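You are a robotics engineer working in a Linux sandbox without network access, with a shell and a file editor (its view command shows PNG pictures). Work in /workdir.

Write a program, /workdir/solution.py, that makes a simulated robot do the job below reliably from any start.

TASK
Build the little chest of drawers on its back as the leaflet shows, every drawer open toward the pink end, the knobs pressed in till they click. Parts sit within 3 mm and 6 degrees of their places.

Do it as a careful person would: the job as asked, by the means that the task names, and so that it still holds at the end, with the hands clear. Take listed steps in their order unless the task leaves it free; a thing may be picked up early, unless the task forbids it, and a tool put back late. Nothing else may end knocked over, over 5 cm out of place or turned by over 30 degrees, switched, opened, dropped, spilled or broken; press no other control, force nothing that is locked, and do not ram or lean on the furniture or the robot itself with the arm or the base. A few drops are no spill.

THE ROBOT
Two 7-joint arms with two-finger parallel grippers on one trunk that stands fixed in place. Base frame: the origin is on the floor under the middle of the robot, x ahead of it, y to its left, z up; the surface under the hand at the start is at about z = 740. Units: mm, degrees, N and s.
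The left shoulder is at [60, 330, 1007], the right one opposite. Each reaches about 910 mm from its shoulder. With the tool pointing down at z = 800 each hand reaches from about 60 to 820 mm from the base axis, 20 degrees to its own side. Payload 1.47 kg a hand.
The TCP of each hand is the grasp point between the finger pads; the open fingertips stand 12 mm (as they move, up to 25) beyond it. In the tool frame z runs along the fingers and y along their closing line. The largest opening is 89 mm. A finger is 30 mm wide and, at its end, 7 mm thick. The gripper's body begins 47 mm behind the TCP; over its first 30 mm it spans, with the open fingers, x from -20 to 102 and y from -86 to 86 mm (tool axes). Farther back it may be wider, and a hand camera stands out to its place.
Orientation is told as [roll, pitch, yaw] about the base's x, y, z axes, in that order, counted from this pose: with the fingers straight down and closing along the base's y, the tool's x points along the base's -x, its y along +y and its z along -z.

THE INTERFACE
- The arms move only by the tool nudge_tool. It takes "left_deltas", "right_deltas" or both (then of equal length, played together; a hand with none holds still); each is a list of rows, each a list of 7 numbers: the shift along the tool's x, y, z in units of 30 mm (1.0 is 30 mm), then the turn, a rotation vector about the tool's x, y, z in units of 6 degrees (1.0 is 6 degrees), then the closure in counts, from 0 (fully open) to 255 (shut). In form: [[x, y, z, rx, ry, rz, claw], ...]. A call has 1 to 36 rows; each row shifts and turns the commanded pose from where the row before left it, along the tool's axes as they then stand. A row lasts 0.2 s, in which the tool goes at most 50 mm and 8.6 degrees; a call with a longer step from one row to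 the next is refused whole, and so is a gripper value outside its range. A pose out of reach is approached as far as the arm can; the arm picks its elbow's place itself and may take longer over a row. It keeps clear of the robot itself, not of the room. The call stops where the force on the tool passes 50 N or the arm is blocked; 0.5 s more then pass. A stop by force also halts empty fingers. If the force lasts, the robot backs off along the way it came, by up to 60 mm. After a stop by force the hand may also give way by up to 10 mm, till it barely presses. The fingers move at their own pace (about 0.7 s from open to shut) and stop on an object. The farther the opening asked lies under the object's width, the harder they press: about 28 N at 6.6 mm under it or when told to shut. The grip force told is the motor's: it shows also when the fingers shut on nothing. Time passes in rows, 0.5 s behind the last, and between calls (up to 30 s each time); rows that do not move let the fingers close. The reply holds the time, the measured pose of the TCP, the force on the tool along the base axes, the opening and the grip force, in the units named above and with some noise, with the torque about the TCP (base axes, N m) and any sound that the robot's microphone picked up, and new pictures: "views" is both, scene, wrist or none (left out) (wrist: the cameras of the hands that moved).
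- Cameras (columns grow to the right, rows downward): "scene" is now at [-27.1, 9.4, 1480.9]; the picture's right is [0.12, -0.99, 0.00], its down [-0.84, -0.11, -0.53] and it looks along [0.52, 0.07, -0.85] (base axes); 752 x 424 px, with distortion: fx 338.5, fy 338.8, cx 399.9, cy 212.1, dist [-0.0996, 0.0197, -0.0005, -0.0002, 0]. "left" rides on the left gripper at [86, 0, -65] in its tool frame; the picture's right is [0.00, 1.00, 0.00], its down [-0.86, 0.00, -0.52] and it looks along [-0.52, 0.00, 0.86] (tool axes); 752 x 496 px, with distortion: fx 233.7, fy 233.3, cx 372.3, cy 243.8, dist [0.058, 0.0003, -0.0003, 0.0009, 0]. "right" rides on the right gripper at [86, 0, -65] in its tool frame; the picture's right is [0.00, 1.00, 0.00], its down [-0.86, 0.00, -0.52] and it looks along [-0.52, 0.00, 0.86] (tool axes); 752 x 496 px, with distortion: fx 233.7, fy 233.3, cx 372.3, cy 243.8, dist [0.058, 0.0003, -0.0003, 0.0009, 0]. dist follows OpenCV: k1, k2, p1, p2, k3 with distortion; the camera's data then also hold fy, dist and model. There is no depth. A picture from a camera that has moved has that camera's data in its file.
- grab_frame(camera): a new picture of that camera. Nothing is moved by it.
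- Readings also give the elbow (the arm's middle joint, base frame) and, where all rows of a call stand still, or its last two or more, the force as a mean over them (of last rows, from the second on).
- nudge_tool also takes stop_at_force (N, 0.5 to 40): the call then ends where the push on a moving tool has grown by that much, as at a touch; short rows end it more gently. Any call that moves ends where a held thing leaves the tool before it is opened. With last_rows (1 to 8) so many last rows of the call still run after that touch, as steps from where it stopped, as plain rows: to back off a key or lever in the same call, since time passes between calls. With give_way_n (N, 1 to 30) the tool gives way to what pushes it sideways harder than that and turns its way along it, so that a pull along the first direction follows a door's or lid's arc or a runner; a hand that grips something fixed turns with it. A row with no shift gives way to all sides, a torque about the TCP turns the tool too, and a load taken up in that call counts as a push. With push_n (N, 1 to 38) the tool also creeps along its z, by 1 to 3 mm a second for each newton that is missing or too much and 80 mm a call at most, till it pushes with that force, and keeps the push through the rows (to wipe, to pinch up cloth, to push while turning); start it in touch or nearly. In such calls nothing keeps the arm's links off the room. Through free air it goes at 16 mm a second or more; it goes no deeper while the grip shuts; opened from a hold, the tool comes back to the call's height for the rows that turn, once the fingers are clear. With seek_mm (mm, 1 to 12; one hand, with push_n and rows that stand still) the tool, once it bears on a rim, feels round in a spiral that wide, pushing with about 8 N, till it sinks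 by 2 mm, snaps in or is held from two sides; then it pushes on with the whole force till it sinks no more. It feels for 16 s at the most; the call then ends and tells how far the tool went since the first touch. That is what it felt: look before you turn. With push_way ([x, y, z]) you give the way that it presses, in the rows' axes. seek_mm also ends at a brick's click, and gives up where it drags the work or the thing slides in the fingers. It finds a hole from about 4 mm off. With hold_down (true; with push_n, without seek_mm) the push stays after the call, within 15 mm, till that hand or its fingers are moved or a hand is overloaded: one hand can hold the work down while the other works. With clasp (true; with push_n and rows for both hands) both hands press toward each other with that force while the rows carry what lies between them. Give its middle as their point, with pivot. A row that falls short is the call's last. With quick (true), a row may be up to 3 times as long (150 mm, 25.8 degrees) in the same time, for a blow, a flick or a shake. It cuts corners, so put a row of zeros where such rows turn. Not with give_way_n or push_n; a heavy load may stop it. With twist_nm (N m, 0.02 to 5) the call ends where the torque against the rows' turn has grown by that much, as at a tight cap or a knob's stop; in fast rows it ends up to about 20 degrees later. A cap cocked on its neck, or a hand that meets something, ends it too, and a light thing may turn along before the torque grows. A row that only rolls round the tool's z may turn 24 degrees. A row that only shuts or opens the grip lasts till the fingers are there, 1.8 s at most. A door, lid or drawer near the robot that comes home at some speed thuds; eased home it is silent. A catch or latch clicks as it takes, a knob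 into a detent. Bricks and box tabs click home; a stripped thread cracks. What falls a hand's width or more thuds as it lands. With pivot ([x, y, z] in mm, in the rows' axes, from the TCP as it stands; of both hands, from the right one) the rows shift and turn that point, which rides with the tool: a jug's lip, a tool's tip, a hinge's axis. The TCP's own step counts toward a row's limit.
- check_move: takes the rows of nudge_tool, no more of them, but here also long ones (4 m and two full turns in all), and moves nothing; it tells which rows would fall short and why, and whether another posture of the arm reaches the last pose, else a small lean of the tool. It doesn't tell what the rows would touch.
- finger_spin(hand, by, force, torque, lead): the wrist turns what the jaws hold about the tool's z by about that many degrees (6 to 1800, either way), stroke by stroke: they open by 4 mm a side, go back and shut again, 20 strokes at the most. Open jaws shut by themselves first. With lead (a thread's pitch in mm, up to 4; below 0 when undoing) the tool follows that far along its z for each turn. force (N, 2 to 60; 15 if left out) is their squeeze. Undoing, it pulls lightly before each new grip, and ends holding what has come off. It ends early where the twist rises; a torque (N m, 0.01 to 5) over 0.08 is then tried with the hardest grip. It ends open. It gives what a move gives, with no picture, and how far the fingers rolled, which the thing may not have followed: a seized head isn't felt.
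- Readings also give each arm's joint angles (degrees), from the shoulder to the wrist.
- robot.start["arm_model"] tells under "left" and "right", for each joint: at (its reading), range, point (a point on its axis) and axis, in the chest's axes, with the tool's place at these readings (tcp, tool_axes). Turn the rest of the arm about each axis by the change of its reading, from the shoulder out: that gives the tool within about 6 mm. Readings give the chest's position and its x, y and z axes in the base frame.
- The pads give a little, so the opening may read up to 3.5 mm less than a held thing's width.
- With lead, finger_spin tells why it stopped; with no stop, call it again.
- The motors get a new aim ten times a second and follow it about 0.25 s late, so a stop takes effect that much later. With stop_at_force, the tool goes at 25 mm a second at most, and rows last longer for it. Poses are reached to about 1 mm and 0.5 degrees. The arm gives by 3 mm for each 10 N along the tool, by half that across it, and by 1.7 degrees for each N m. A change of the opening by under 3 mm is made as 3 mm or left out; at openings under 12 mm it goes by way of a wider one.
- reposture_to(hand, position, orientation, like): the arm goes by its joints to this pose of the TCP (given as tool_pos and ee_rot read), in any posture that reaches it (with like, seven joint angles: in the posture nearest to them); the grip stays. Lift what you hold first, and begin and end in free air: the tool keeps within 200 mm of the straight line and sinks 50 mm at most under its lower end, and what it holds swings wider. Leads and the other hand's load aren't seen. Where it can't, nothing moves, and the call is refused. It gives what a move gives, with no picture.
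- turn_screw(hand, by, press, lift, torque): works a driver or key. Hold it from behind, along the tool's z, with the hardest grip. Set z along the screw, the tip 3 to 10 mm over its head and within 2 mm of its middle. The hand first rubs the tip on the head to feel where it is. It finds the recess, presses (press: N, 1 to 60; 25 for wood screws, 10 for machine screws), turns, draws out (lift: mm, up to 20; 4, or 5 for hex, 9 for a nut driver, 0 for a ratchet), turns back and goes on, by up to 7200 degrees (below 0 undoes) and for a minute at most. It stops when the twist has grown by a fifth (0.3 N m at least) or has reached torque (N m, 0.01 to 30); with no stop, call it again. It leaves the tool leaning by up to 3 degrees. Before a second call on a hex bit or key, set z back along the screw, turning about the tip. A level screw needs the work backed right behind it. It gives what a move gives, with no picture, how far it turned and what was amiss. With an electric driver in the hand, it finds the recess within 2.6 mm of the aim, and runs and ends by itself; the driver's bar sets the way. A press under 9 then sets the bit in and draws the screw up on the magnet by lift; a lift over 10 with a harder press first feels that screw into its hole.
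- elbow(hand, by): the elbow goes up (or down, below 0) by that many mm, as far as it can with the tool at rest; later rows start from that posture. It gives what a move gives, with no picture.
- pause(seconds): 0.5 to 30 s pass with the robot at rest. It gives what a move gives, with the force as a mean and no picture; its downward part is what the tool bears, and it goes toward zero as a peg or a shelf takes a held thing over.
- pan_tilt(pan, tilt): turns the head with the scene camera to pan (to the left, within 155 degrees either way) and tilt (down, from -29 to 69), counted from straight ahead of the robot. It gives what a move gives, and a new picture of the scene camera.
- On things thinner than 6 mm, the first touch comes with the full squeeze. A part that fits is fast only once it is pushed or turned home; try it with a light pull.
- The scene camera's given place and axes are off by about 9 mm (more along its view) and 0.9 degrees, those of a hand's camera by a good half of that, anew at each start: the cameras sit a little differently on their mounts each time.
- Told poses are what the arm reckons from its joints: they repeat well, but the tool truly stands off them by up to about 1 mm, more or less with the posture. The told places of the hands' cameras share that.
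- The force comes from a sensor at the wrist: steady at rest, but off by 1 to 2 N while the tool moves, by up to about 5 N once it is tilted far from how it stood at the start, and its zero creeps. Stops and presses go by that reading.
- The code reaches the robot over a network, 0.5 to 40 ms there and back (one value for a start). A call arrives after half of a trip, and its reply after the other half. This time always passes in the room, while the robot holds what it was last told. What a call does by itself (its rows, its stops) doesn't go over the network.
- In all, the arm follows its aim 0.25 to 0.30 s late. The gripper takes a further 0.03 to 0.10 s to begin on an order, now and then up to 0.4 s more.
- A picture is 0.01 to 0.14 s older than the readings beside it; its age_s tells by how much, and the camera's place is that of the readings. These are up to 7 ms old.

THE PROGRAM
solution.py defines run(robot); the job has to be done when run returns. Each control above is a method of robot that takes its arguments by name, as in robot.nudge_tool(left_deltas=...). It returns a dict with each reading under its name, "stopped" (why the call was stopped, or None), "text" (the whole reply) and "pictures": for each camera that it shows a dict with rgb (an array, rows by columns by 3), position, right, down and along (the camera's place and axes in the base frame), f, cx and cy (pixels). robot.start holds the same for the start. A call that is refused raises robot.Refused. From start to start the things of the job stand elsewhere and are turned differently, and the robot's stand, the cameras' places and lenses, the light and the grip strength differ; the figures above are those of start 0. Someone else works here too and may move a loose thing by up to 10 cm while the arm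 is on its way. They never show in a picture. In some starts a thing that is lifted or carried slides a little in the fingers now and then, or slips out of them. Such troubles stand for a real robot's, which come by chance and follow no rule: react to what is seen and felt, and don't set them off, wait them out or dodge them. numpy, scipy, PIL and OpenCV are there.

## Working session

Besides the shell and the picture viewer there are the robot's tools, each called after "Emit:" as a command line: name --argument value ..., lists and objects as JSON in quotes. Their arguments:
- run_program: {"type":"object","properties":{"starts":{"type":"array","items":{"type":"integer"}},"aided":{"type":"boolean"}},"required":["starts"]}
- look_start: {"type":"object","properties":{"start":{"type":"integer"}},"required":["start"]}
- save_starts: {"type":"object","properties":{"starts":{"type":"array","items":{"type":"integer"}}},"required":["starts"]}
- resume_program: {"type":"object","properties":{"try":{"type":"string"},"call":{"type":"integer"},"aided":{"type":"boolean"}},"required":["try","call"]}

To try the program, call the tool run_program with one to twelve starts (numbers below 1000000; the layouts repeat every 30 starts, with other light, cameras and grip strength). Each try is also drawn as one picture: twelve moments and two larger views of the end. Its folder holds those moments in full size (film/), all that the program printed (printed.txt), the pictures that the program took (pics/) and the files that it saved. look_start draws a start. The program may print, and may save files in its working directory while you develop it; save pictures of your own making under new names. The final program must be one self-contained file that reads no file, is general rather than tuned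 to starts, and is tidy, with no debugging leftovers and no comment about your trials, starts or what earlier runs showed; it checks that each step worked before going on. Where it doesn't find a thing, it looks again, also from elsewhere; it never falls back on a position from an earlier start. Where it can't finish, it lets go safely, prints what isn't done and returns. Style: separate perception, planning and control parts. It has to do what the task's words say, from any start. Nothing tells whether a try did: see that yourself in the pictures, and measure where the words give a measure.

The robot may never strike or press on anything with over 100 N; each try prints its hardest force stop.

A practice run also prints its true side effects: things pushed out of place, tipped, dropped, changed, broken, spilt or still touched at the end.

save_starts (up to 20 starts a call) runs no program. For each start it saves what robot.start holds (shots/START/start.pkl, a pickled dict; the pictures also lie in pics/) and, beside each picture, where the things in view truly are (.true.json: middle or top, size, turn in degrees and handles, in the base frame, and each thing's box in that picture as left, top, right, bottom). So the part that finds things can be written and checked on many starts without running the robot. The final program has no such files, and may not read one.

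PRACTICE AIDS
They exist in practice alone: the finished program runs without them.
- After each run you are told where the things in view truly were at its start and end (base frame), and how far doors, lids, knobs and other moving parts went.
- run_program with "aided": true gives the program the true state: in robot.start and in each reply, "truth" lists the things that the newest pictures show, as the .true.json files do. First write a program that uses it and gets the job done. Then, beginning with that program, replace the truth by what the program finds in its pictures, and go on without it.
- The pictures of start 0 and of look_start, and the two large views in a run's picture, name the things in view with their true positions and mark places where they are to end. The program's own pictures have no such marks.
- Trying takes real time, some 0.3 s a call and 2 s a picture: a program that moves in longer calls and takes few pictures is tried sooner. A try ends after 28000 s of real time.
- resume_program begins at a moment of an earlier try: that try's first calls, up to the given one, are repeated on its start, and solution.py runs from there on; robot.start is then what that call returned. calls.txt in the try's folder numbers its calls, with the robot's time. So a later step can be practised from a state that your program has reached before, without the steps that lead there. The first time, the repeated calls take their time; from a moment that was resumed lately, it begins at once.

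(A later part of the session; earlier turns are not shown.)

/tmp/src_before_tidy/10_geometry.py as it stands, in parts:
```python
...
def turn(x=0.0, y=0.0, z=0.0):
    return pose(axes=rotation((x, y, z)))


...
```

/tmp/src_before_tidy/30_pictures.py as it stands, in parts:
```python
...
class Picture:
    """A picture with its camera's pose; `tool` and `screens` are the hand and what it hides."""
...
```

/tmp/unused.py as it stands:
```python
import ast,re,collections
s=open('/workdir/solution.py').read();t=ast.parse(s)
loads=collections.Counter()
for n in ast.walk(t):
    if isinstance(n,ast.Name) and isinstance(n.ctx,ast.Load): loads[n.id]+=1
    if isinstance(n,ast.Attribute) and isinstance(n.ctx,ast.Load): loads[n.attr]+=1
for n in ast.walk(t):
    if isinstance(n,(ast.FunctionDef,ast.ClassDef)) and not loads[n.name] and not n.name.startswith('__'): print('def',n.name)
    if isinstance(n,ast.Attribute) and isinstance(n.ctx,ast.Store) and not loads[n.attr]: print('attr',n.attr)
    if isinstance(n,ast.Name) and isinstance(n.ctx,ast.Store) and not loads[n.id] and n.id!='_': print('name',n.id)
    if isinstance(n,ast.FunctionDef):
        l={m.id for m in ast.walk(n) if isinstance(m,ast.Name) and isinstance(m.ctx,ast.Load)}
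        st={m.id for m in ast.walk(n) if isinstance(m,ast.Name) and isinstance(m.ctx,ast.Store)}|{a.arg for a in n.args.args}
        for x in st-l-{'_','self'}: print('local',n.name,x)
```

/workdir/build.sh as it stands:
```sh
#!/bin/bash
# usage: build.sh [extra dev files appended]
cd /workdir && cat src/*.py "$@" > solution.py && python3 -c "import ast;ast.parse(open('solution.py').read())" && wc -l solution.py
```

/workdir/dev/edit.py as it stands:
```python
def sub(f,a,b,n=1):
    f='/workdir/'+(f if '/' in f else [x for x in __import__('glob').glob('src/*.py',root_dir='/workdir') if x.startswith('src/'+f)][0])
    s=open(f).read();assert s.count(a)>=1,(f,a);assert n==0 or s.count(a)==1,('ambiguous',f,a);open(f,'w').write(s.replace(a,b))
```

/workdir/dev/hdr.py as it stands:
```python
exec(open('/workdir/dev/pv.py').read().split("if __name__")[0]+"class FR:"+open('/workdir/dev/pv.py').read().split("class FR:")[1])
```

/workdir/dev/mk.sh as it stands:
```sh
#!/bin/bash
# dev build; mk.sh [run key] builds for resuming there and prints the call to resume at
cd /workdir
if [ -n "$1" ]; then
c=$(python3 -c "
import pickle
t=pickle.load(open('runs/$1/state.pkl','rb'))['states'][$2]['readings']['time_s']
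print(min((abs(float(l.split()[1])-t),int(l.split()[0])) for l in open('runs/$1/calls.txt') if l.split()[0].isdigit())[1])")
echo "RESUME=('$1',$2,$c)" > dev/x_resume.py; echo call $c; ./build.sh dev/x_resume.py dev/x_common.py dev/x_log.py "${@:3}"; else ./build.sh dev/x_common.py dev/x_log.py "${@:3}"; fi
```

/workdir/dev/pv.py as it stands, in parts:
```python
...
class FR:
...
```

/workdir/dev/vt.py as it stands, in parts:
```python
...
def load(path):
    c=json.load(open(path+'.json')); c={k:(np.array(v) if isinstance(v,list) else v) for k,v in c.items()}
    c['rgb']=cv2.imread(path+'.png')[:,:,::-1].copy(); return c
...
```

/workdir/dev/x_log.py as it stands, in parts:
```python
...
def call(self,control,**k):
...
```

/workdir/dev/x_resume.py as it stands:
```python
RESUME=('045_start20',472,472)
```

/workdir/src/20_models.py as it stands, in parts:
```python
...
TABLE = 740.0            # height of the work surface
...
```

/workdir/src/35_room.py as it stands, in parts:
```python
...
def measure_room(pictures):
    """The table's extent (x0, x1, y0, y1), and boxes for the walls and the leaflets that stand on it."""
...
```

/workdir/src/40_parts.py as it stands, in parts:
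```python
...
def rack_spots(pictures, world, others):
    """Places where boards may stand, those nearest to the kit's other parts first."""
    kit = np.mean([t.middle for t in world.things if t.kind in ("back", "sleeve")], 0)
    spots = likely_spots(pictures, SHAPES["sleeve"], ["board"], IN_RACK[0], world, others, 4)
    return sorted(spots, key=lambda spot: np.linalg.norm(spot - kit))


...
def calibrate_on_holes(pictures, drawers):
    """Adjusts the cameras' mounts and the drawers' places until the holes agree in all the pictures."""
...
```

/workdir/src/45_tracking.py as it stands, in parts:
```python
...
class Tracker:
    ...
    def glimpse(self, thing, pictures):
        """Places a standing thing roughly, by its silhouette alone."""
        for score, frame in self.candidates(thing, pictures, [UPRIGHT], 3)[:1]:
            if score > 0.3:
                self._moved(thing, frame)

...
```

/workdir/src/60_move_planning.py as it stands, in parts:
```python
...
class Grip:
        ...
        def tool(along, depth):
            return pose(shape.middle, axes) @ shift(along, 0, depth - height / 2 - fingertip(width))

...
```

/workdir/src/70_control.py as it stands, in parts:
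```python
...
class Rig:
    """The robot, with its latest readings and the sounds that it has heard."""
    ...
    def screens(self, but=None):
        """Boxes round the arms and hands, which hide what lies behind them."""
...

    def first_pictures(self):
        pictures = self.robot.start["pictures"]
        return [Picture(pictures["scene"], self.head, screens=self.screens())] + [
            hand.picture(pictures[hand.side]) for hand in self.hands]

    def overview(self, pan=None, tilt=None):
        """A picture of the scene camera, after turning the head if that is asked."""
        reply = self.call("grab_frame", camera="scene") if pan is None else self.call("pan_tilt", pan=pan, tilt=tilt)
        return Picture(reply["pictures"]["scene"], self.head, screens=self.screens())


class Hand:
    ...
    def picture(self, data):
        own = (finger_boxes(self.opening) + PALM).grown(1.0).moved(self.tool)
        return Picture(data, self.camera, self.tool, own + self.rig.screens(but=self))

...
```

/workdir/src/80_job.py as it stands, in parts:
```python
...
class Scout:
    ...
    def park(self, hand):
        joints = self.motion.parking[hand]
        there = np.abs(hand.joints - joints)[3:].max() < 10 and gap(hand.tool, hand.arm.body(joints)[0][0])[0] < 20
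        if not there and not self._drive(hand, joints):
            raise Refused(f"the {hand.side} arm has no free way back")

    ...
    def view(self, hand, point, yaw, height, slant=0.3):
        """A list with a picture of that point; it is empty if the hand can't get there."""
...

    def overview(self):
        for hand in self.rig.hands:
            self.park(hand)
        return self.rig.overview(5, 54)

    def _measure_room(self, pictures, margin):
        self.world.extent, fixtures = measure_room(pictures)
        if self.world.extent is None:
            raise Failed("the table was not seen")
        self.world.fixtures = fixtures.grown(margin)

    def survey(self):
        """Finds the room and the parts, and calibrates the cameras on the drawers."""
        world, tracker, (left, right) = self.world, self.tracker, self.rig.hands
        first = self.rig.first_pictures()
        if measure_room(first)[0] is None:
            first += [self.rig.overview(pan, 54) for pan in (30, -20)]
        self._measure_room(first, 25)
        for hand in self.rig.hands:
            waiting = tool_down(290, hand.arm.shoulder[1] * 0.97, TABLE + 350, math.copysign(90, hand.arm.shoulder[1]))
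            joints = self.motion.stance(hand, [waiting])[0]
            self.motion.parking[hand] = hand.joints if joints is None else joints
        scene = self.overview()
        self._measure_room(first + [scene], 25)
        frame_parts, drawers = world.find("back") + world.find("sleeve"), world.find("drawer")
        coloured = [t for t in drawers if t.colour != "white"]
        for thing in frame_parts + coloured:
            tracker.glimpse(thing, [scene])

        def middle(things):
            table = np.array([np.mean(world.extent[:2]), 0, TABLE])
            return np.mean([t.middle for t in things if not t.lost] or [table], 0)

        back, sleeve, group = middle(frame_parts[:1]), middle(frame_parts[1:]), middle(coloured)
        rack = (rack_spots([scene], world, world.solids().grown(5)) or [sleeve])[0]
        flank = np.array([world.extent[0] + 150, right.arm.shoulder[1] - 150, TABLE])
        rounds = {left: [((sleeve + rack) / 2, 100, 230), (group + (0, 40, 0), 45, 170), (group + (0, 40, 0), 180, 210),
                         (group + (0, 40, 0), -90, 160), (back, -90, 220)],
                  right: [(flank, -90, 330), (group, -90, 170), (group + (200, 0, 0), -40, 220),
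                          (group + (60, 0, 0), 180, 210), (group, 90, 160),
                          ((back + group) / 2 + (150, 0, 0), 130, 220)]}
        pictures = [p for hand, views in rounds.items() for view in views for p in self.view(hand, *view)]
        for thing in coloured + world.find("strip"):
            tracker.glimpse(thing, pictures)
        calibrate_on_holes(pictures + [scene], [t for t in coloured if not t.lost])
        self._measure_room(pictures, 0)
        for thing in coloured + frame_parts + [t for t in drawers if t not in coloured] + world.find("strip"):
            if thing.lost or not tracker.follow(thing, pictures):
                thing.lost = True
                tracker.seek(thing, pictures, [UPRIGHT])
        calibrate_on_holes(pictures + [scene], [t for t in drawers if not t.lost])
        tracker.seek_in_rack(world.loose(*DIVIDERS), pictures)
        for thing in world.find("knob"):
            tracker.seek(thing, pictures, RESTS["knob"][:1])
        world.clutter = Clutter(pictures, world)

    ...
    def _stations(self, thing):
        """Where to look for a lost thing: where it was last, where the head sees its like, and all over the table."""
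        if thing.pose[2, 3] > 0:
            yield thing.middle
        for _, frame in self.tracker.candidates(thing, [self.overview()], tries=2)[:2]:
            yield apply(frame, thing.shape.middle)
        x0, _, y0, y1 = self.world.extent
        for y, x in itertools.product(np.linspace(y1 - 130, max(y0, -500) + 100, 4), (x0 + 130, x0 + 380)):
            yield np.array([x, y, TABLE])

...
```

```bash
cd /workdir && cat runs/054_start114/calls.txt; cat runs/054_start114/dev.txt | cut -c1-200; cat runs/054_start114/pics/000_scene.json | tr -d ' \n'; echo; cat runs/054_start111/pics/000_scene.json | tr -d ' \n'; echo; python3 - <<'E'
import glob,json,pickle,numpy as np
P=np.array([json.load(open(f))['position'] for f in glob.glob('runs/*/pics/000_scene.json')]);print(len(P),P.min(0),P.max(0))
for d in sorted(glob.glob('shots/*')):
    s=pickle.load(open(d+'/start.pkl','rb'))
    if 'head pan, tilt' not in s: print(d,'no head')
print(len(glob.glob('shots/*')),list(s.keys()))
print(len({d.split('start')[1] for d in glob.glob('runs/*')}))
E
```

```text
1 1.9 s reposture_to
2 3.5 s reposture_to
3 5.9 s reposture_to
   3    6s cpu   1 p2   REFUSED such method None 0 0 0
   3    6s cpu   1 p2   END 174 MB ['sleeve', 'pink drawer', 'pink drawer', 'teal drawer', 'teal drawer', 'white drawer', 'white drawer', 'long divider', 'cross divider', 'cross divider', 'knob', 'kno
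{"position":[-3358.4,-4452.8,2081.0],"right":[0.4344,-0.9007,0.0],"down":[-0.6366,-0.307,-0.7075],"along":[0.6372,0.3073,-0.7067],"f":251.6,"cx":399.9,"cy":212.1,"fy":251.8,"dist":[-0.0996,0.0197,-0.0005,-0.0002,0],"model":"radial","age_s":0.084}
{"position":[-21.2,18.6,1489.3],"right":[0.2239,-0.9746,0.0],"down":[-0.7689,-0.1767,-0.6144],"along":[0.5988,0.1376,-0.789],"f":374.8,"cx":399.9,"cy":212.1,"fy":375.2,"dist":[-0.0996,0.0197,-0.0005,-0.0002,0],"model":"radial","age_s":0.138}
51 [-3358.4 -4452.8  1471. ] [ -17.6   37.  2081. ]
30 ['stopped', 'text', 'time_s', 'left_tool_pos', 'left_ee_rot', 'left_force', 'left_wrist_torque', 'left_opening', 'left_finger_force', 'left_joint angles', 'left_elbow', 'right_tool_pos', 'right_ee_rot', 'right_force', 'right_wrist_torque', 'right_opening', 'right_finger_force', 'right_joint angles', 'right_elbow', 'chest position', 'chest axes', 'head pan, tilt', 'pictures', 'arm_model']
52
```

View /workdir/runs/054_start114/film.png

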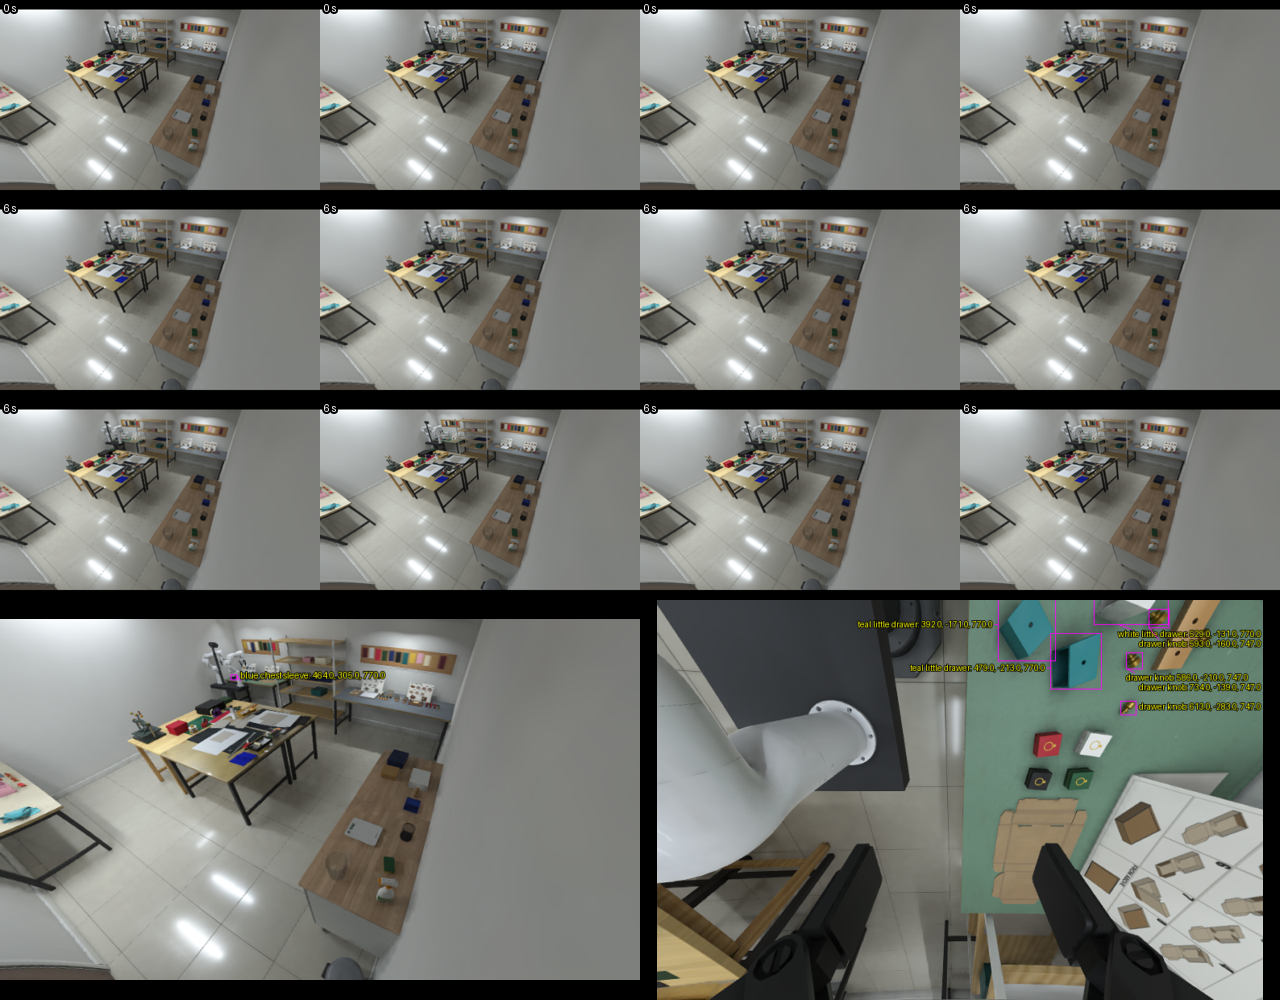

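Emit:
save_starts --starts '[114,54,84,1014,1044,1074,1001,1002,1003,1004,1005,1006,1007,1008,1009,1010,1011,1012,1013,1015]'

```text
shots/114: start.pkl, pics/000_scene.true.json, pics/000_right.true.json, pics/000_left.true.json
shots/54: start.pkl, pics/000_scene.true.json, pics/000_right.true.json, pics/000_left.true.json
shots/84: start.pkl, pics/000_scene.true.json, pics/000_right.true.json, pics/000_left.true.json
shots/1014: start.pkl, pics/000_scene.true.json, pics/000_right.true.json, pics/000_left.true.json
shots/1044: start.pkl, pics/000_scene.true.json, pics/000_right.true.json, pics/000_left.true.json
shots/1074: start.pkl, pics/000_scene.true.json, pics/000_right.true.json, pics/000_left.true.json
shots/1001: start.pkl, pics/000_scene.true.json, pics/000_right.true.json, pics/000_left.true.json
shots/1002: start.pkl, pics/000_scene.true.json, pics/000_right.true.json, pics/000_left.true.json
shots/1003: start.pkl, pics/000_scene.true.json, pics/000_right.true.json, pics/000_left.true.json
shots/1004: start.pkl, pics/000_scene.true.json, pics/000_right.true.json, pics/000_left.true.json
shots/1005: start.pkl, pics/000_scene.true.json, pics/000_right.true.json, pics/000_left.true.json
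shots/1006: start.pkl, pics/000_scene.true.json, pics/000_right.true.json, pics/000_left.true.json
shots/1007: start.pkl, pics/000_scene.true.json, pics/000_right.true.json, pics/000_left.true.json
shots/1008: start.pkl, pics/000_scene.true.json, pics/000_right.true.json, pics/000_left.true.json
shots/1009: start.pkl, pics/000_scene.true.json, pics/000_right.true.json, pics/000_left.true.json
shots/1010: start.pkl, pics/000_scene.true.json, pics/000_right.true.json, pics/000_left.true.json
shots/1011: start.pkl, pics/000_scene.true.json, pics/000_right.true.json, pics/000_left.true.json
shots/1012: start.pkl, pics/000_scene.true.json, pics/000_right.true.json, pics/000_left.true.json
shots/1013: start.pkl, pics/000_scene.true.json, pics/000_right.true.json, pics/000_left.true.json
shots/1015: start.pkl, pics/000_scene.true.json, pics/000_right.true.json, pics/000_left.true.json
```

```bash
cd /workdir && python3 - <<'E'
import glob,pickle,numpy as np
for d in sorted(glob.glob('shots/*')):
    s=pickle.load(open(d+'/start.pkl','rb'))
    if 'head pan, tilt' not in s or s['pictures']['scene']['position'][0]<-100: print(d,'no head',s['pictures']['scene']['position'],list(s.keys())[-6:],list(s['pictures']))
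E
python3 - <<'E'
exec(open('/workdir/dev/edit.py').read())
sub('70','''    def first_pictures(self):
        pictures = self.robot.start["pictures"]
        return [Picture(pictures["scene"], self.head, screens=self.screens())] + [
            hand.picture(pictures[hand.side]) for hand in self.hands]

    def overview(self, pan=None, tilt=None):
        """A picture of the scene camera, after turning the head if that is asked."""
        reply = self.call("grab_frame", camera="scene") if pan is None else self.call("pan_tilt", pan=pan, tilt=tilt)
        return Picture(reply["pictures"]["scene"], self.head, screens=self.screens())
''','''    def _from_head(self, pictures):
        """A list with the scene camera's picture; it is empty if that camera hangs far off in the room."""
        near = "scene" in pictures and np.linalg.norm(pictures["scene"]["position"][:2]) < 1000
        return [Picture(pictures["scene"], self.head, screens=self.screens())] if near else []

    def first_pictures(self):
        pictures = self.robot.start["pictures"]
        return self._from_head(pictures) + [hand.picture(pictures[hand.side]) for hand in self.hands]

    def turn_head(self, pan, tilt):
        """A list with the head's picture in that direction; it is empty if there is no head to turn."""
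        try:
            return self._from_head(self.call("pan_tilt", pan=pan, tilt=tilt)["pictures"])
        except Refused:
            return []
''')
sub('80','''    def overview(self):
        for hand in self.rig.hands:
            self.park(hand)
        return self.rig.overview(5, 54)
''','''    def overview(self):
        """Pictures of the whole table: by the head, or else by the hands from high up."""
        for hand in self.rig.hands:
            self.park(hand)
        (left, right), x = self.rig.hands, self.world.extent[0] + 170
        views = (left, 370, 90), (left, 170, -90), (right, -100, -90)
        return self.rig.turn_head(5, 54) or [
            picture for hand, y, yaw in views for picture in self.view(hand, np.array([x, y, TABLE]), yaw, 340)]
''')
sub('80','''            first += [self.rig.overview(pan, 54) for pan in (30, -20)]
''','''            first += self.rig.turn_head(30, 54) + self.rig.turn_head(-20, 54)
''')
sub('80',"self._measure_room(first + [scene], 25)","self._measure_room(first + scene, 25)")
sub('80',"tracker.glimpse(thing, [scene])","tracker.glimpse(thing, scene)")
sub('80',"rack_spots([scene], world","rack_spots(scene, world")
sub('80',"calibrate_on_holes(pictures + [scene], [t for t in coloured","calibrate_on_holes(pictures + scene, [t for t in coloured")
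sub('80',"calibrate_on_holes(pictures + [scene], [t for t in drawers","calibrate_on_holes(pictures + scene, [t for t in drawers")
sub('80',"[self.overview()], tries=2","self.overview(), tries=2")
E
grep -n "overview" src/*.py; ./build.sh; cat dev/hdr.py - > dev/t6.py <<'E'
for d in sorted(glob.glob('shots/*'),key=lambda d:int(d[6:])):
    rig=Rig(FR(pickle.load(open(d+'/start.pkl','rb'))));P=rig.first_pictures()
    a,fa=measure_room(P);b,fb=measure_room(P[-2:])
    print(d[6:],np.array(a).astype(int)[[0,1,3]],None if b is None else np.array(b).astype(int)[[0,1,3]],len(fb.frames)-2,[int(h.tool[2,3]) for h in rig.hands],end=' | ' if int(d[6:])%2 else '\n')
E
python3 dev/t6.py
```

```text
shots/1009 no head [-3276.5   355.7  2113. ] ['right_joint angles', 'right_elbow', 'chest position', 'chest axes', 'pictures', 'arm_model'] ['scene', 'right', 'left']
shots/114 no head [-3358.4 -4452.8  2081. ] ['right_joint angles', 'right_elbow', 'chest position', 'chest axes', 'pictures', 'arm_model'] ['scene', 'right', 'left']
src/80_job.py:80:    def overview(self):
src/80_job.py:106:        scene = self.overview()
src/80_job.py:157:        for _, frame in self.tracker.candidates(thing, self.overview(), tries=2)[:2]:
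2949 solution.py
0 [204 828 500] [264 828 480] 2 [1062, 1005]
1 [252 904 500] [252 904 500] 2 [1073, 993] | 2 [368 996 532] [368 988 532] 3 [1014, 980]
3 [260 912 504] [260 912 504] 2 [1052, 981] | 4 [312 952 540] [316 952 540] 2 [1057, 979]
5 [272 944 508] [272 904 480] 2 [1018, 1013] | 6 [268 896 496] [268 896 496] 2 [1017, 1027]
7 [204 852 596] [292 852 580] 2 [993, 1002] | 8 [ 360 1000  492] [ 364 1000  492] 2 [980, 1002]
9 [ 356 1000  512] [ 356 1000  512] 2 [991, 1066] | 10 [292 936 548] [320 936 544] 2 [1000, 993]
11 [268 892 504] [268 892 504] 2 [1061, 1024] | 12 [312 936 584] [312 936 584] 2 [1077, 991]
13 [228 868 504] [252 868 480] 2 [1063, 1028] | 14 [368 996 488] [368 996 488] 2 [1037, 997]
15 [312 948 528] [312 948 528] 2 [1019, 995] | 16 [216 836 560] [280 836 532] 3 [994, 996]
17 [260 908 484] [264 908 484] 2 [1064, 987] | 18 [208 852 604] [212 852 604] 2 [1050, 1059]
19 [312 944 540] [320 944 540] 3 [1079, 1001] | 20 [208 840 584] [208 840 584] 2 [1061, 1061]
21 [304 944 592] [304 944 592] 2 [994, 1054] | 22 [304 940 608] [304 940 608] 2 [1040, 1010]
23 [216 856 492] [216 856 492] 2 [1038, 1081] | 24 [308 948 504] [308 948 504] 2 [1062, 1002]
25 [224 872 496] [264 848 496] 2 [1024, 992] | 26 [240 884 484] [268 884 484] 2 [1053, 988]
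27 [208 848 488] [208 848 488] 2 [1047, 1076] | 28 [260 888 488] [288 888 488] 2 [1034, 996]
29 [352 992 588] [364 992 584] 2 [1009, 1031] | 54 [308 964 500] [316 964 500] 2 [991, 1075]
84 [300 956 500] [312 956 500] 2 [1014, 1048]
114 [312 960 492] [312 960 492] 2 [1013, 1062]
1001 [264 888 492] [264 884 492] 2 [1024, 1034] | 1002 [312 952 596] [312 952 596] 2 [1063, 1009]
1003 [208 852 488] [332 852 480] 2 [975, 994] | 1004 [ 360 1000  496] [ 360 1000  492] 3 [1000, 1077]
1005 [300 940 564] [316 940 536] 2 [1043, 1028] | 1006 [224 848 552] [232 848 540] 2 [1067, 1054]
1007 [256 916 496] [256 916 492] 2 [1072, 1084] | 1008 [216 856 592] [288 856 592] 2 [979, 990]
1009 [308 952 560] [308 952 560] 2 [1028, 1005] | 1010 [192 856 580] [212 856 580] 2 [1083, 1071]
1011 [320 972 596] [320 960 584] 2 [1036, 1020] | 1012 [308 980 600] [308 980 600] 2 [1034, 1084]
1013 [224 848 512] [232 848 488] 2 [1051, 1064] | 1014 [292 952 496] [316 952 496] 2 [1017, 1021]
1015 [220 844 492] [280 844 492] 2 [988, 995] | 1044 [316 956 488] [316 956 484] 2 [977, 1021]
1074 [296 948 496] [316 948 496] 2 [1078, 988]
```

```bash
cd /workdir && python3 - <<'E'
exec(open('/workdir/dev/edit.py').read())
sub('80',"self.rig.hands, self.world.extent[0] + 170","self.rig.hands, np.dot(self.world.extent[:2], (0.75, 0.25))")
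E
printf '\nRig._from_head=lambda s,p:[]\n' > dev/x_nohead.py; dev/mk.sh "" "" dev/x_nohead.py
```

```text
3121 solution.py
```

Emit:
run_program --starts '[114,1009,1003,1008,1011,1004]' --aided true

```text
start 114: the program ran to its end; ended at 1635 s after 898 calls; force stops 0; side effects: none; picture: runs/056_start114/film.png
truly, at the start (base frame, mm): gold chest back middle [540.0, 118.0, 748.0], turned -18.0 degrees; blue chest sleeve middle [464.0, 305.0, 770.0], turned 167.0 degrees; two-slot divider middle [589.0, 300.0, 776.0], turned -90.0 degrees; one-slot divider middle [626.0, 300.0, 776.0], turned -90.0 degrees; one-slot divider middle [662.0, 300.0, 776.0], turned -90.0 degrees; pink little drawer middle [360.0, 26.0, 770.0], turned -94.0 degrees; pink little drawer middle [435.0, -17.0, 770.0], turned -86.0 degrees; white little drawer middle [526.0, -27.0, 770.0], turned -3.0 degrees; white little drawer middle [529.0, -131.0, 770.0], turned -106.0 degrees; teal little drawer middle [392.0, -171.0, 770.0], turned 135.0 degrees; teal little drawer middle [479.0, -213.0, 770.0], turned -72.0 degrees; drawer knob middle [593.0, -160.0, 747.0], turned 156.0 degrees; drawer knob middle [586.0, -210.0, 747.0], turned 139.0 degrees; drawer knob middle [613.0, -283.0, 747.0], turned -116.0 degrees; drawer knob middle [734.0, -139.0, 747.0], turned -139.0 degrees; drawer knob middle [610.0, -31.0, 747.0], turned 144.0 degrees
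truly, at the end (base frame, mm): gold chest back middle [544.0, 119.0, 748.0], turned -18.0 degrees; blue chest sleeve middle [545.0, 119.0, 773.0], turned 163.0 degrees; two-slot divider middle [545.0, 119.0, 773.0], turned -107.0 degrees; one-slot divider middle [551.0, 140.0, 773.0], turned 163.0 degrees; one-slot divider middle [538.0, 99.0, 773.0], turned -17.0 degrees; pink little drawer middle [530.0, 169.0, 773.0], turned 163.0 degrees; pink little drawer middle [586.0, 152.0, 773.0], turned 163.0 degrees; white little drawer middle [517.0, 129.0, 773.0], turned 163.0 degrees; white little drawer middle [574.0, 110.0, 773.0], turned 163.0 degrees; teal little drawer middle [504.0, 88.0, 773.0], turned 163.0 degrees; teal little drawer middle [560.0, 70.0, 773.0], turned 162.0 degrees; drawer knob middle [574.0, 110.0, 808.0], turned -130.0 degrees; drawer knob middle [504.0, 88.0, 808.0], turned 133.0 degrees; drawer knob middle [586.0, 152.0, 808.0], turned 163.0 degrees; drawer knob middle [517.0, 129.0, 808.0], turned -134.0 degrees; drawer knob middle [530.0, 169.0, 808.0], turned 159.0 degrees
Setback: the sleeve is not where it was
Setback: the fingers met something on their way round the knob
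The chest is built.

start 1009: the program ran to its end; ended at 1219 s after 671 calls; force stops 0; side effects: none; picture: runs/056_start1009/film.png
truly, at the start (base frame, mm): gold chest back middle [550.0, 180.0, 748.0], turned 4.0 degrees; blue chest sleeve middle [433.0, 365.0, 770.0], turned -27.0 degrees; two-slot divider middle [589.0, 350.0, 776.0], turned -90.0 degrees; one-slot divider middle [626.0, 350.0, 776.0], turned -90.0 degrees; one-slot divider middle [662.0, 350.0, 776.0], turned -90.0 degrees; pink little drawer middle [451.0, 36.0, 770.0], turned 53.0 degrees; pink little drawer middle [520.0, 15.0, 770.0], turned -94.0 degrees; white little drawer middle [504.0, -154.0, 770.0], turned -95.0 degrees; white little drawer middle [588.0, -26.0, 770.0], turned 162.0 degrees; teal little drawer middle [378.0, -56.0, 770.0], turned 70.0 degrees; teal little drawer middle [590.0, -134.0, 770.0], turned -122.0 degrees; drawer knob middle [699.0, 237.0, 747.0], turned 68.0 degrees; drawer knob middle [584.0, 53.0, 747.0], turned -19.0 degrees; drawer knob middle [691.0, 85.0, 747.0], turned -174.0 degrees; drawer knob middle [666.0, 122.0, 747.0], turned -71.0 degrees; drawer knob middle [696.0, 180.0, 747.0], turned 63.0 degrees
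truly, at the end (base frame, mm): gold chest back middle [553.0, 181.0, 748.0], turned 5.0 degrees; blue chest sleeve middle [553.0, 182.0, 773.0], turned -175.0 degrees; two-slot divider middle [553.0, 181.0, 773.0], turned 95.0 degrees; one-slot divider middle [551.0, 203.0, 773.0], turned 5.0 degrees; one-slot divider middle [555.0, 160.0, 773.0], turned 5.0 degrees; pink little drawer middle [527.0, 136.0, 773.0], turned 4.0 degrees; pink little drawer middle [586.0, 141.0, 773.0], turned 5.0 degrees; white little drawer middle [524.0, 179.0, 773.0], turned 5.0 degrees; white little drawer middle [583.0, 183.0, 773.0], turned 5.0 degrees; teal little drawer middle [580.0, 227.0, 773.0], turned 5.0 degrees; teal little drawer middle [520.0, 222.0, 773.0], turned 5.0 degrees; drawer knob middle [586.0, 141.0, 808.0], turned -67.0 degrees; drawer knob middle [527.0, 136.0, 808.0], turned 151.0 degrees; drawer knob middle [520.0, 222.0, 808.0], turned 135.0 degrees; drawer knob middle [580.0, 227.0, 808.0], turned -156.0 degrees; drawer knob middle [583.0, 183.0, 808.0], turned -100.0 degrees
truly, parts that move: brown postal box right front ear turns from 90 (shut) to 0 (open) degrees: 0 at the start, 0 to 0 on the way, 0 at the end; brown postal box inner wall turns from 90 (shut) to 0 (open) degrees: 0 at the start, 0 to 0 on the way, 0 at the end; brown postal box wall top turns from 90 (shut) to 0 (open) degrees: 0 at the start, 0 to 0 on the way, 0 at the end; brown postal box front wall turns from 90 (shut) to 0 (open) degrees: -0 at the start, -0 to -0 on the way, -0 at the end; brown postal box left front ear turns from 90 (shut) to 0 (open) degrees: 0 at the start, 0 to 0 on the way, 0 at the end; brown postal box right side turns from 90 (shut) to 0 (open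) degrees: 0 at the start, 0 to 0 on the way, 0 at the end
Setback: the left arm was stopped on its way: stopped (left hand): the held thing left the tool; the commanded pose is now the measured one
Setback: the pink drawer is not where it was
Setback: the knob is not where it was
The chest is built.

start 1003: the program ran to its end; ended at 1066 s after 610 calls; force stops 0; side effects: none; picture: runs/056_start1003/film.png
truly, at the start (base frame, mm): gold chest back middle [484.0, 101.0, 748.0], turned 141.0 degrees; blue chest sleeve middle [347.0, 358.0, 770.0], turned 27.0 degrees; two-slot divider middle [489.0, 300.0, 776.0], turned -90.0 degrees; one-slot divider middle [526.0, 300.0, 776.0], turned -90.0 degrees; one-slot divider middle [562.0, 300.0, 776.0], turned -90.0 degrees; pink little drawer middle [319.0, 1.0, 770.0], turned -83.0 degrees; pink little drawer middle [478.0, -51.0, 770.0], turned 86.0 degrees; white little drawer middle [328.0, -101.0, 770.0], turned -142.0 degrees; white little drawer middle [446.0, -131.0, 770.0], turned -161.0 degrees; teal little drawer middle [301.0, -231.0, 770.0], turned -129.0 degrees; teal little drawer middle [382.0, -206.0, 770.0], turned -83.0 degrees; drawer knob middle [595.0, 256.0, 747.0], turned 120.0 degrees; drawer knob middle [505.0, -110.0, 747.0], turned -108.0 degrees; drawer knob middle [473.0, -189.0, 747.0], turned 40.0 degrees; drawer knob middle [402.0, -36.0, 747.0], turned 53.0 degrees; drawer knob middle [473.0, -271.0, 747.0], turned -45.0 degrees
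truly, at the end (base frame, mm): gold chest back middle [487.0, 104.0, 748.0], turned 142.0 degrees; blue chest sleeve middle [487.0, 104.0, 773.0], turned -38.0 degrees; two-slot divider middle [488.0, 105.0, 773.0], turned -128.0 degrees; one-slot divider middle [501.0, 121.0, 773.0], turned 142.0 degrees; one-slot divider middle [474.0, 88.0, 773.0], turned -38.0 degrees; pink little drawer middle [491.0, 156.0, 773.0], turned 142.0 degrees; pink little drawer middle [537.0, 121.0, 773.0], turned 142.0 degrees; white little drawer middle [464.0, 124.0, 773.0], turned 142.0 degrees; white little drawer middle [511.0, 86.0, 773.0], turned 142.0 degrees; teal little drawer middle [437.0, 88.0, 773.0], turned 142.0 degrees; teal little drawer middle [485.0, 53.0, 773.0], turned 142.0 degrees; drawer knob middle [491.0, 156.0, 808.0], turned 139.0 degrees; drawer knob middle [464.0, 124.0, 808.0], turned 160.0 degrees; drawer knob middle [437.0, 88.0, 808.0], turned -83.0 degrees; drawer knob middle [485.0, 53.0, 808.0], turned -98.0 degrees; drawer knob middle [511.0, 86.0, 808.0], turned 142.0 degrees
The chest is built.

start 1008: the program ran to its end; ended at 992 s after 579 calls; force stops 0; side effects: none; picture: runs/056_start1008/film.png
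truly, at the start (base frame, mm): gold chest back middle [396.0, 205.0, 748.0], turned 176.0 degrees; blue chest sleeve middle [359.0, 417.0, 770.0], turned -149.0 degrees; two-slot divider middle [489.0, 400.0, 776.0], turned -90.0 degrees; one-slot divider middle [526.0, 400.0, 776.0], turned -90.0 degrees; one-slot divider middle [562.0, 400.0, 776.0], turned -90.0 degrees; pink little drawer middle [260.0, 85.0, 770.0], turned 140.0 degrees; pink little drawer middle [411.0, 52.0, 770.0], turned -92.0 degrees; white little drawer middle [351.0, 31.0, 770.0], turned -96.0 degrees; white little drawer middle [434.0, -38.0, 770.0], turned -87.0 degrees; teal little drawer middle [351.0, -124.0, 770.0], turned -168.0 degrees; teal little drawer middle [476.0, -159.0, 770.0], turned -90.0 degrees; drawer knob middle [628.0, -111.0, 747.0], turned -173.0 degrees; drawer knob middle [597.0, -201.0, 747.0], turned -1.0 degrees; drawer knob middle [478.0, 25.0, 747.0], turned 34.0 degrees; drawer knob middle [424.0, -138.0, 747.0], turned 7.0 degrees; drawer knob middle [551.0, 177.0, 747.0], turned 105.0 degrees
truly, at the end (base frame, mm): gold chest back middle [399.0, 207.0, 748.0], turned 177.0 degrees; blue chest sleeve middle [398.0, 207.0, 773.0], turned 177.0 degrees; two-slot divider middle [398.0, 207.0, 773.0], turned 87.0 degrees; one-slot divider middle [397.0, 185.0, 773.0], turned 177.0 degrees; one-slot divider middle [400.0, 229.0, 773.0], turned 177.0 degrees; pink little drawer middle [371.0, 253.0, 773.0], turned 177.0 degrees; pink little drawer middle [430.0, 248.0, 773.0], turned 177.0 degrees; white little drawer middle [428.0, 206.0, 773.0], turned 177.0 degrees; white little drawer middle [369.0, 210.0, 773.0], turned 177.0 degrees; teal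 little drawer middle [425.0, 162.0, 773.0], turned 177.0 degrees; teal little drawer middle [366.0, 166.0, 773.0], turned 177.0 degrees; drawer knob middle [371.0, 253.0, 808.0], turned -154.0 degrees; drawer knob middle [369.0, 210.0, 808.0], turned -165.0 degrees; drawer knob middle [430.0, 248.0, 808.0], turned 57.0 degrees; drawer knob middle [425.0, 162.0, 808.0], turned -78.0 degrees; drawer knob middle [428.0, 206.0, 808.0], turned -57.0 degrees
The chest is built.

start 1011: the program ran to its end; ended at 1195 s after 703 calls; force stops 0; side effects: none; picture: runs/056_start1011/film.png
truly, at the start (base frame, mm): gold chest back middle [583.0, 211.0, 748.0], turned -95.0 degrees; blue chest sleeve middle [449.0, 386.0, 770.0], turned 62.0 degrees; two-slot divider middle [589.0, 400.0, 776.0], turned -90.0 degrees; one-slot divider middle [626.0, 400.0, 776.0], turned -90.0 degrees; one-slot divider middle [662.0, 400.0, 776.0], turned -90.0 degrees; pink little drawer middle [410.0, 103.0, 770.0], turned -20.0 degrees; pink little drawer middle [500.0, 66.0, 770.0], turned -104.0 degrees; white little drawer middle [425.0, -4.0, 770.0], turned 9.0 degrees; white little drawer middle [550.0, -40.0, 770.0], turned -31.0 degrees; teal little drawer middle [453.0, -119.0, 770.0], turned -109.0 degrees; teal little drawer middle [517.0, -111.0, 770.0], turned -91.0 degrees; drawer knob middle [765.0, -33.0, 747.0], turned -178.0 degrees; drawer knob middle [468.0, -185.0, 747.0], turned 17.0 degrees; drawer knob middle [592.0, 73.0, 747.0], turned -141.0 degrees; drawer knob middle [713.0, -97.0, 747.0], turned -13.0 degrees; drawer knob middle [683.0, -196.0, 747.0], turned -12.0 degrees
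truly, at the end (base frame, mm): gold chest back middle [586.0, 212.0, 748.0], turned -96.0 degrees; blue chest sleeve middle [587.0, 212.0, 773.0], turned 84.0 degrees; two-slot divider middle [587.0, 212.0, 773.0], turned 174.0 degrees; one-slot divider middle [566.0, 215.0, 773.0], turned -96.0 degrees; one-slot divider middle [608.0, 210.0, 773.0], turned 84.0 degrees; pink little drawer middle [627.0, 178.0, 773.0], turned 84.0 degrees; pink little drawer middle [633.0, 238.0, 773.0], turned 85.0 degrees; white little drawer middle [590.0, 242.0, 773.0], turned 84.0 degrees; white little drawer middle [585.0, 183.0, 773.0], turned 84.0 degrees; teal little drawer middle [541.0, 187.0, 773.0], turned 85.0 degrees; teal little drawer middle [548.0, 247.0, 773.0], turned 85.0 degrees; drawer knob middle [585.0, 183.0, 808.0], turned -101.0 degrees; drawer knob middle [541.0, 187.0, 808.0], turned -82.0 degrees; drawer knob middle [627.0, 178.0, 808.0], turned -111.0 degrees; drawer knob middle [548.0, 247.0, 808.0], turned 174.0 degrees; drawer knob middle [633.0, 238.0, 808.0], turned -95.0 degrees
Setback: the teal drawer does not go in
The chest is built.

start 1004: the program ran to its end; ended at 1173 s after 656 calls; force stops 0; side effects: none; picture: runs/056_start1004/film.png
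truly, at the start (base frame, mm): gold chest back middle [597.0, 135.0, 748.0], turned 9.0 degrees; blue chest sleeve middle [462.0, 345.0, 770.0], turned -165.0 degrees; two-slot divider middle [639.0, 300.0, 776.0], turned -90.0 degrees; one-slot divider middle [676.0, 300.0, 776.0], turned -90.0 degrees; one-slot divider middle [712.0, 300.0, 776.0], turned -90.0 degrees; pink little drawer middle [427.0, 64.0, 770.0], turned -166.0 degrees; pink little drawer middle [627.0, -15.0, 770.0], turned -109.0 degrees; white little drawer middle [445.0, -24.0, 770.0], turned 25.0 degrees; white little drawer middle [491.0, -123.0, 770.0], turned -62.0 degrees; teal little drawer middle [501.0, -218.0, 770.0], turned 46.0 degrees; teal little drawer middle [588.0, -162.0, 770.0], turned 12.0 degrees; drawer knob middle [633.0, -83.0, 747.0], turned 54.0 degrees; drawer knob middle [565.0, -107.0, 747.0], turned -97.0 degrees; drawer knob middle [790.0, -151.0, 747.0], turned -174.0 degrees; drawer knob middle [530.0, 13.0, 747.0], turned 58.0 degrees; drawer knob middle [835.0, -211.0, 747.0], turned -178.0 degrees
truly, at the end (base frame, mm): gold chest back middle [600.0, 135.0, 748.0], turned 9.0 degrees; blue chest sleeve middle [600.0, 135.0, 773.0], turned 9.0 degrees; two-slot divider middle [600.0, 134.0, 773.0], turned -81.0 degrees; one-slot divider middle [604.0, 113.0, 773.0], turned 9.0 degrees; one-slot divider middle [597.0, 156.0, 773.0], turned 9.0 degrees; pink little drawer middle [636.0, 96.0, 773.0], turned 9.0 degrees; pink little drawer middle [578.0, 87.0, 773.0], turned 9.0 degrees; white little drawer middle [571.0, 129.0, 773.0], turned 9.0 degrees; white little drawer middle [630.0, 139.0, 773.0], turned 9.0 degrees; teal little drawer middle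 [623.0, 181.0, 773.0], turned 9.0 degrees; teal little drawer middle [564.0, 173.0, 773.0], turned 9.0 degrees; drawer knob middle [623.0, 181.0, 808.0], turned 161.0 degrees; drawer knob middle [636.0, 96.0, 808.0], turned 148.0 degrees; drawer knob middle [571.0, 129.0, 808.0], turned -95.0 degrees; drawer knob middle [564.0, 173.0, 808.0], turned 175.0 degrees; drawer knob middle [578.0, 87.0, 808.0], turned -110.0 degrees
Setback: the teal drawer is not where it was
The chest is built.
```

```bash
cd /workdir && awk 'length>120' src/*.py | head; ./build.sh; python3 /tmp/unused.py; wc -l solution.py; md5sum solution.py; grep -n "open(\|x_log\|truth\|pickle\|np.save\|imwrite" solution.py | head -20
```

```text
2949 solution.py
def run
2949 solution.py
c4c1c2a33f51de6a49bd5e2f40860e4f  solution.py
```

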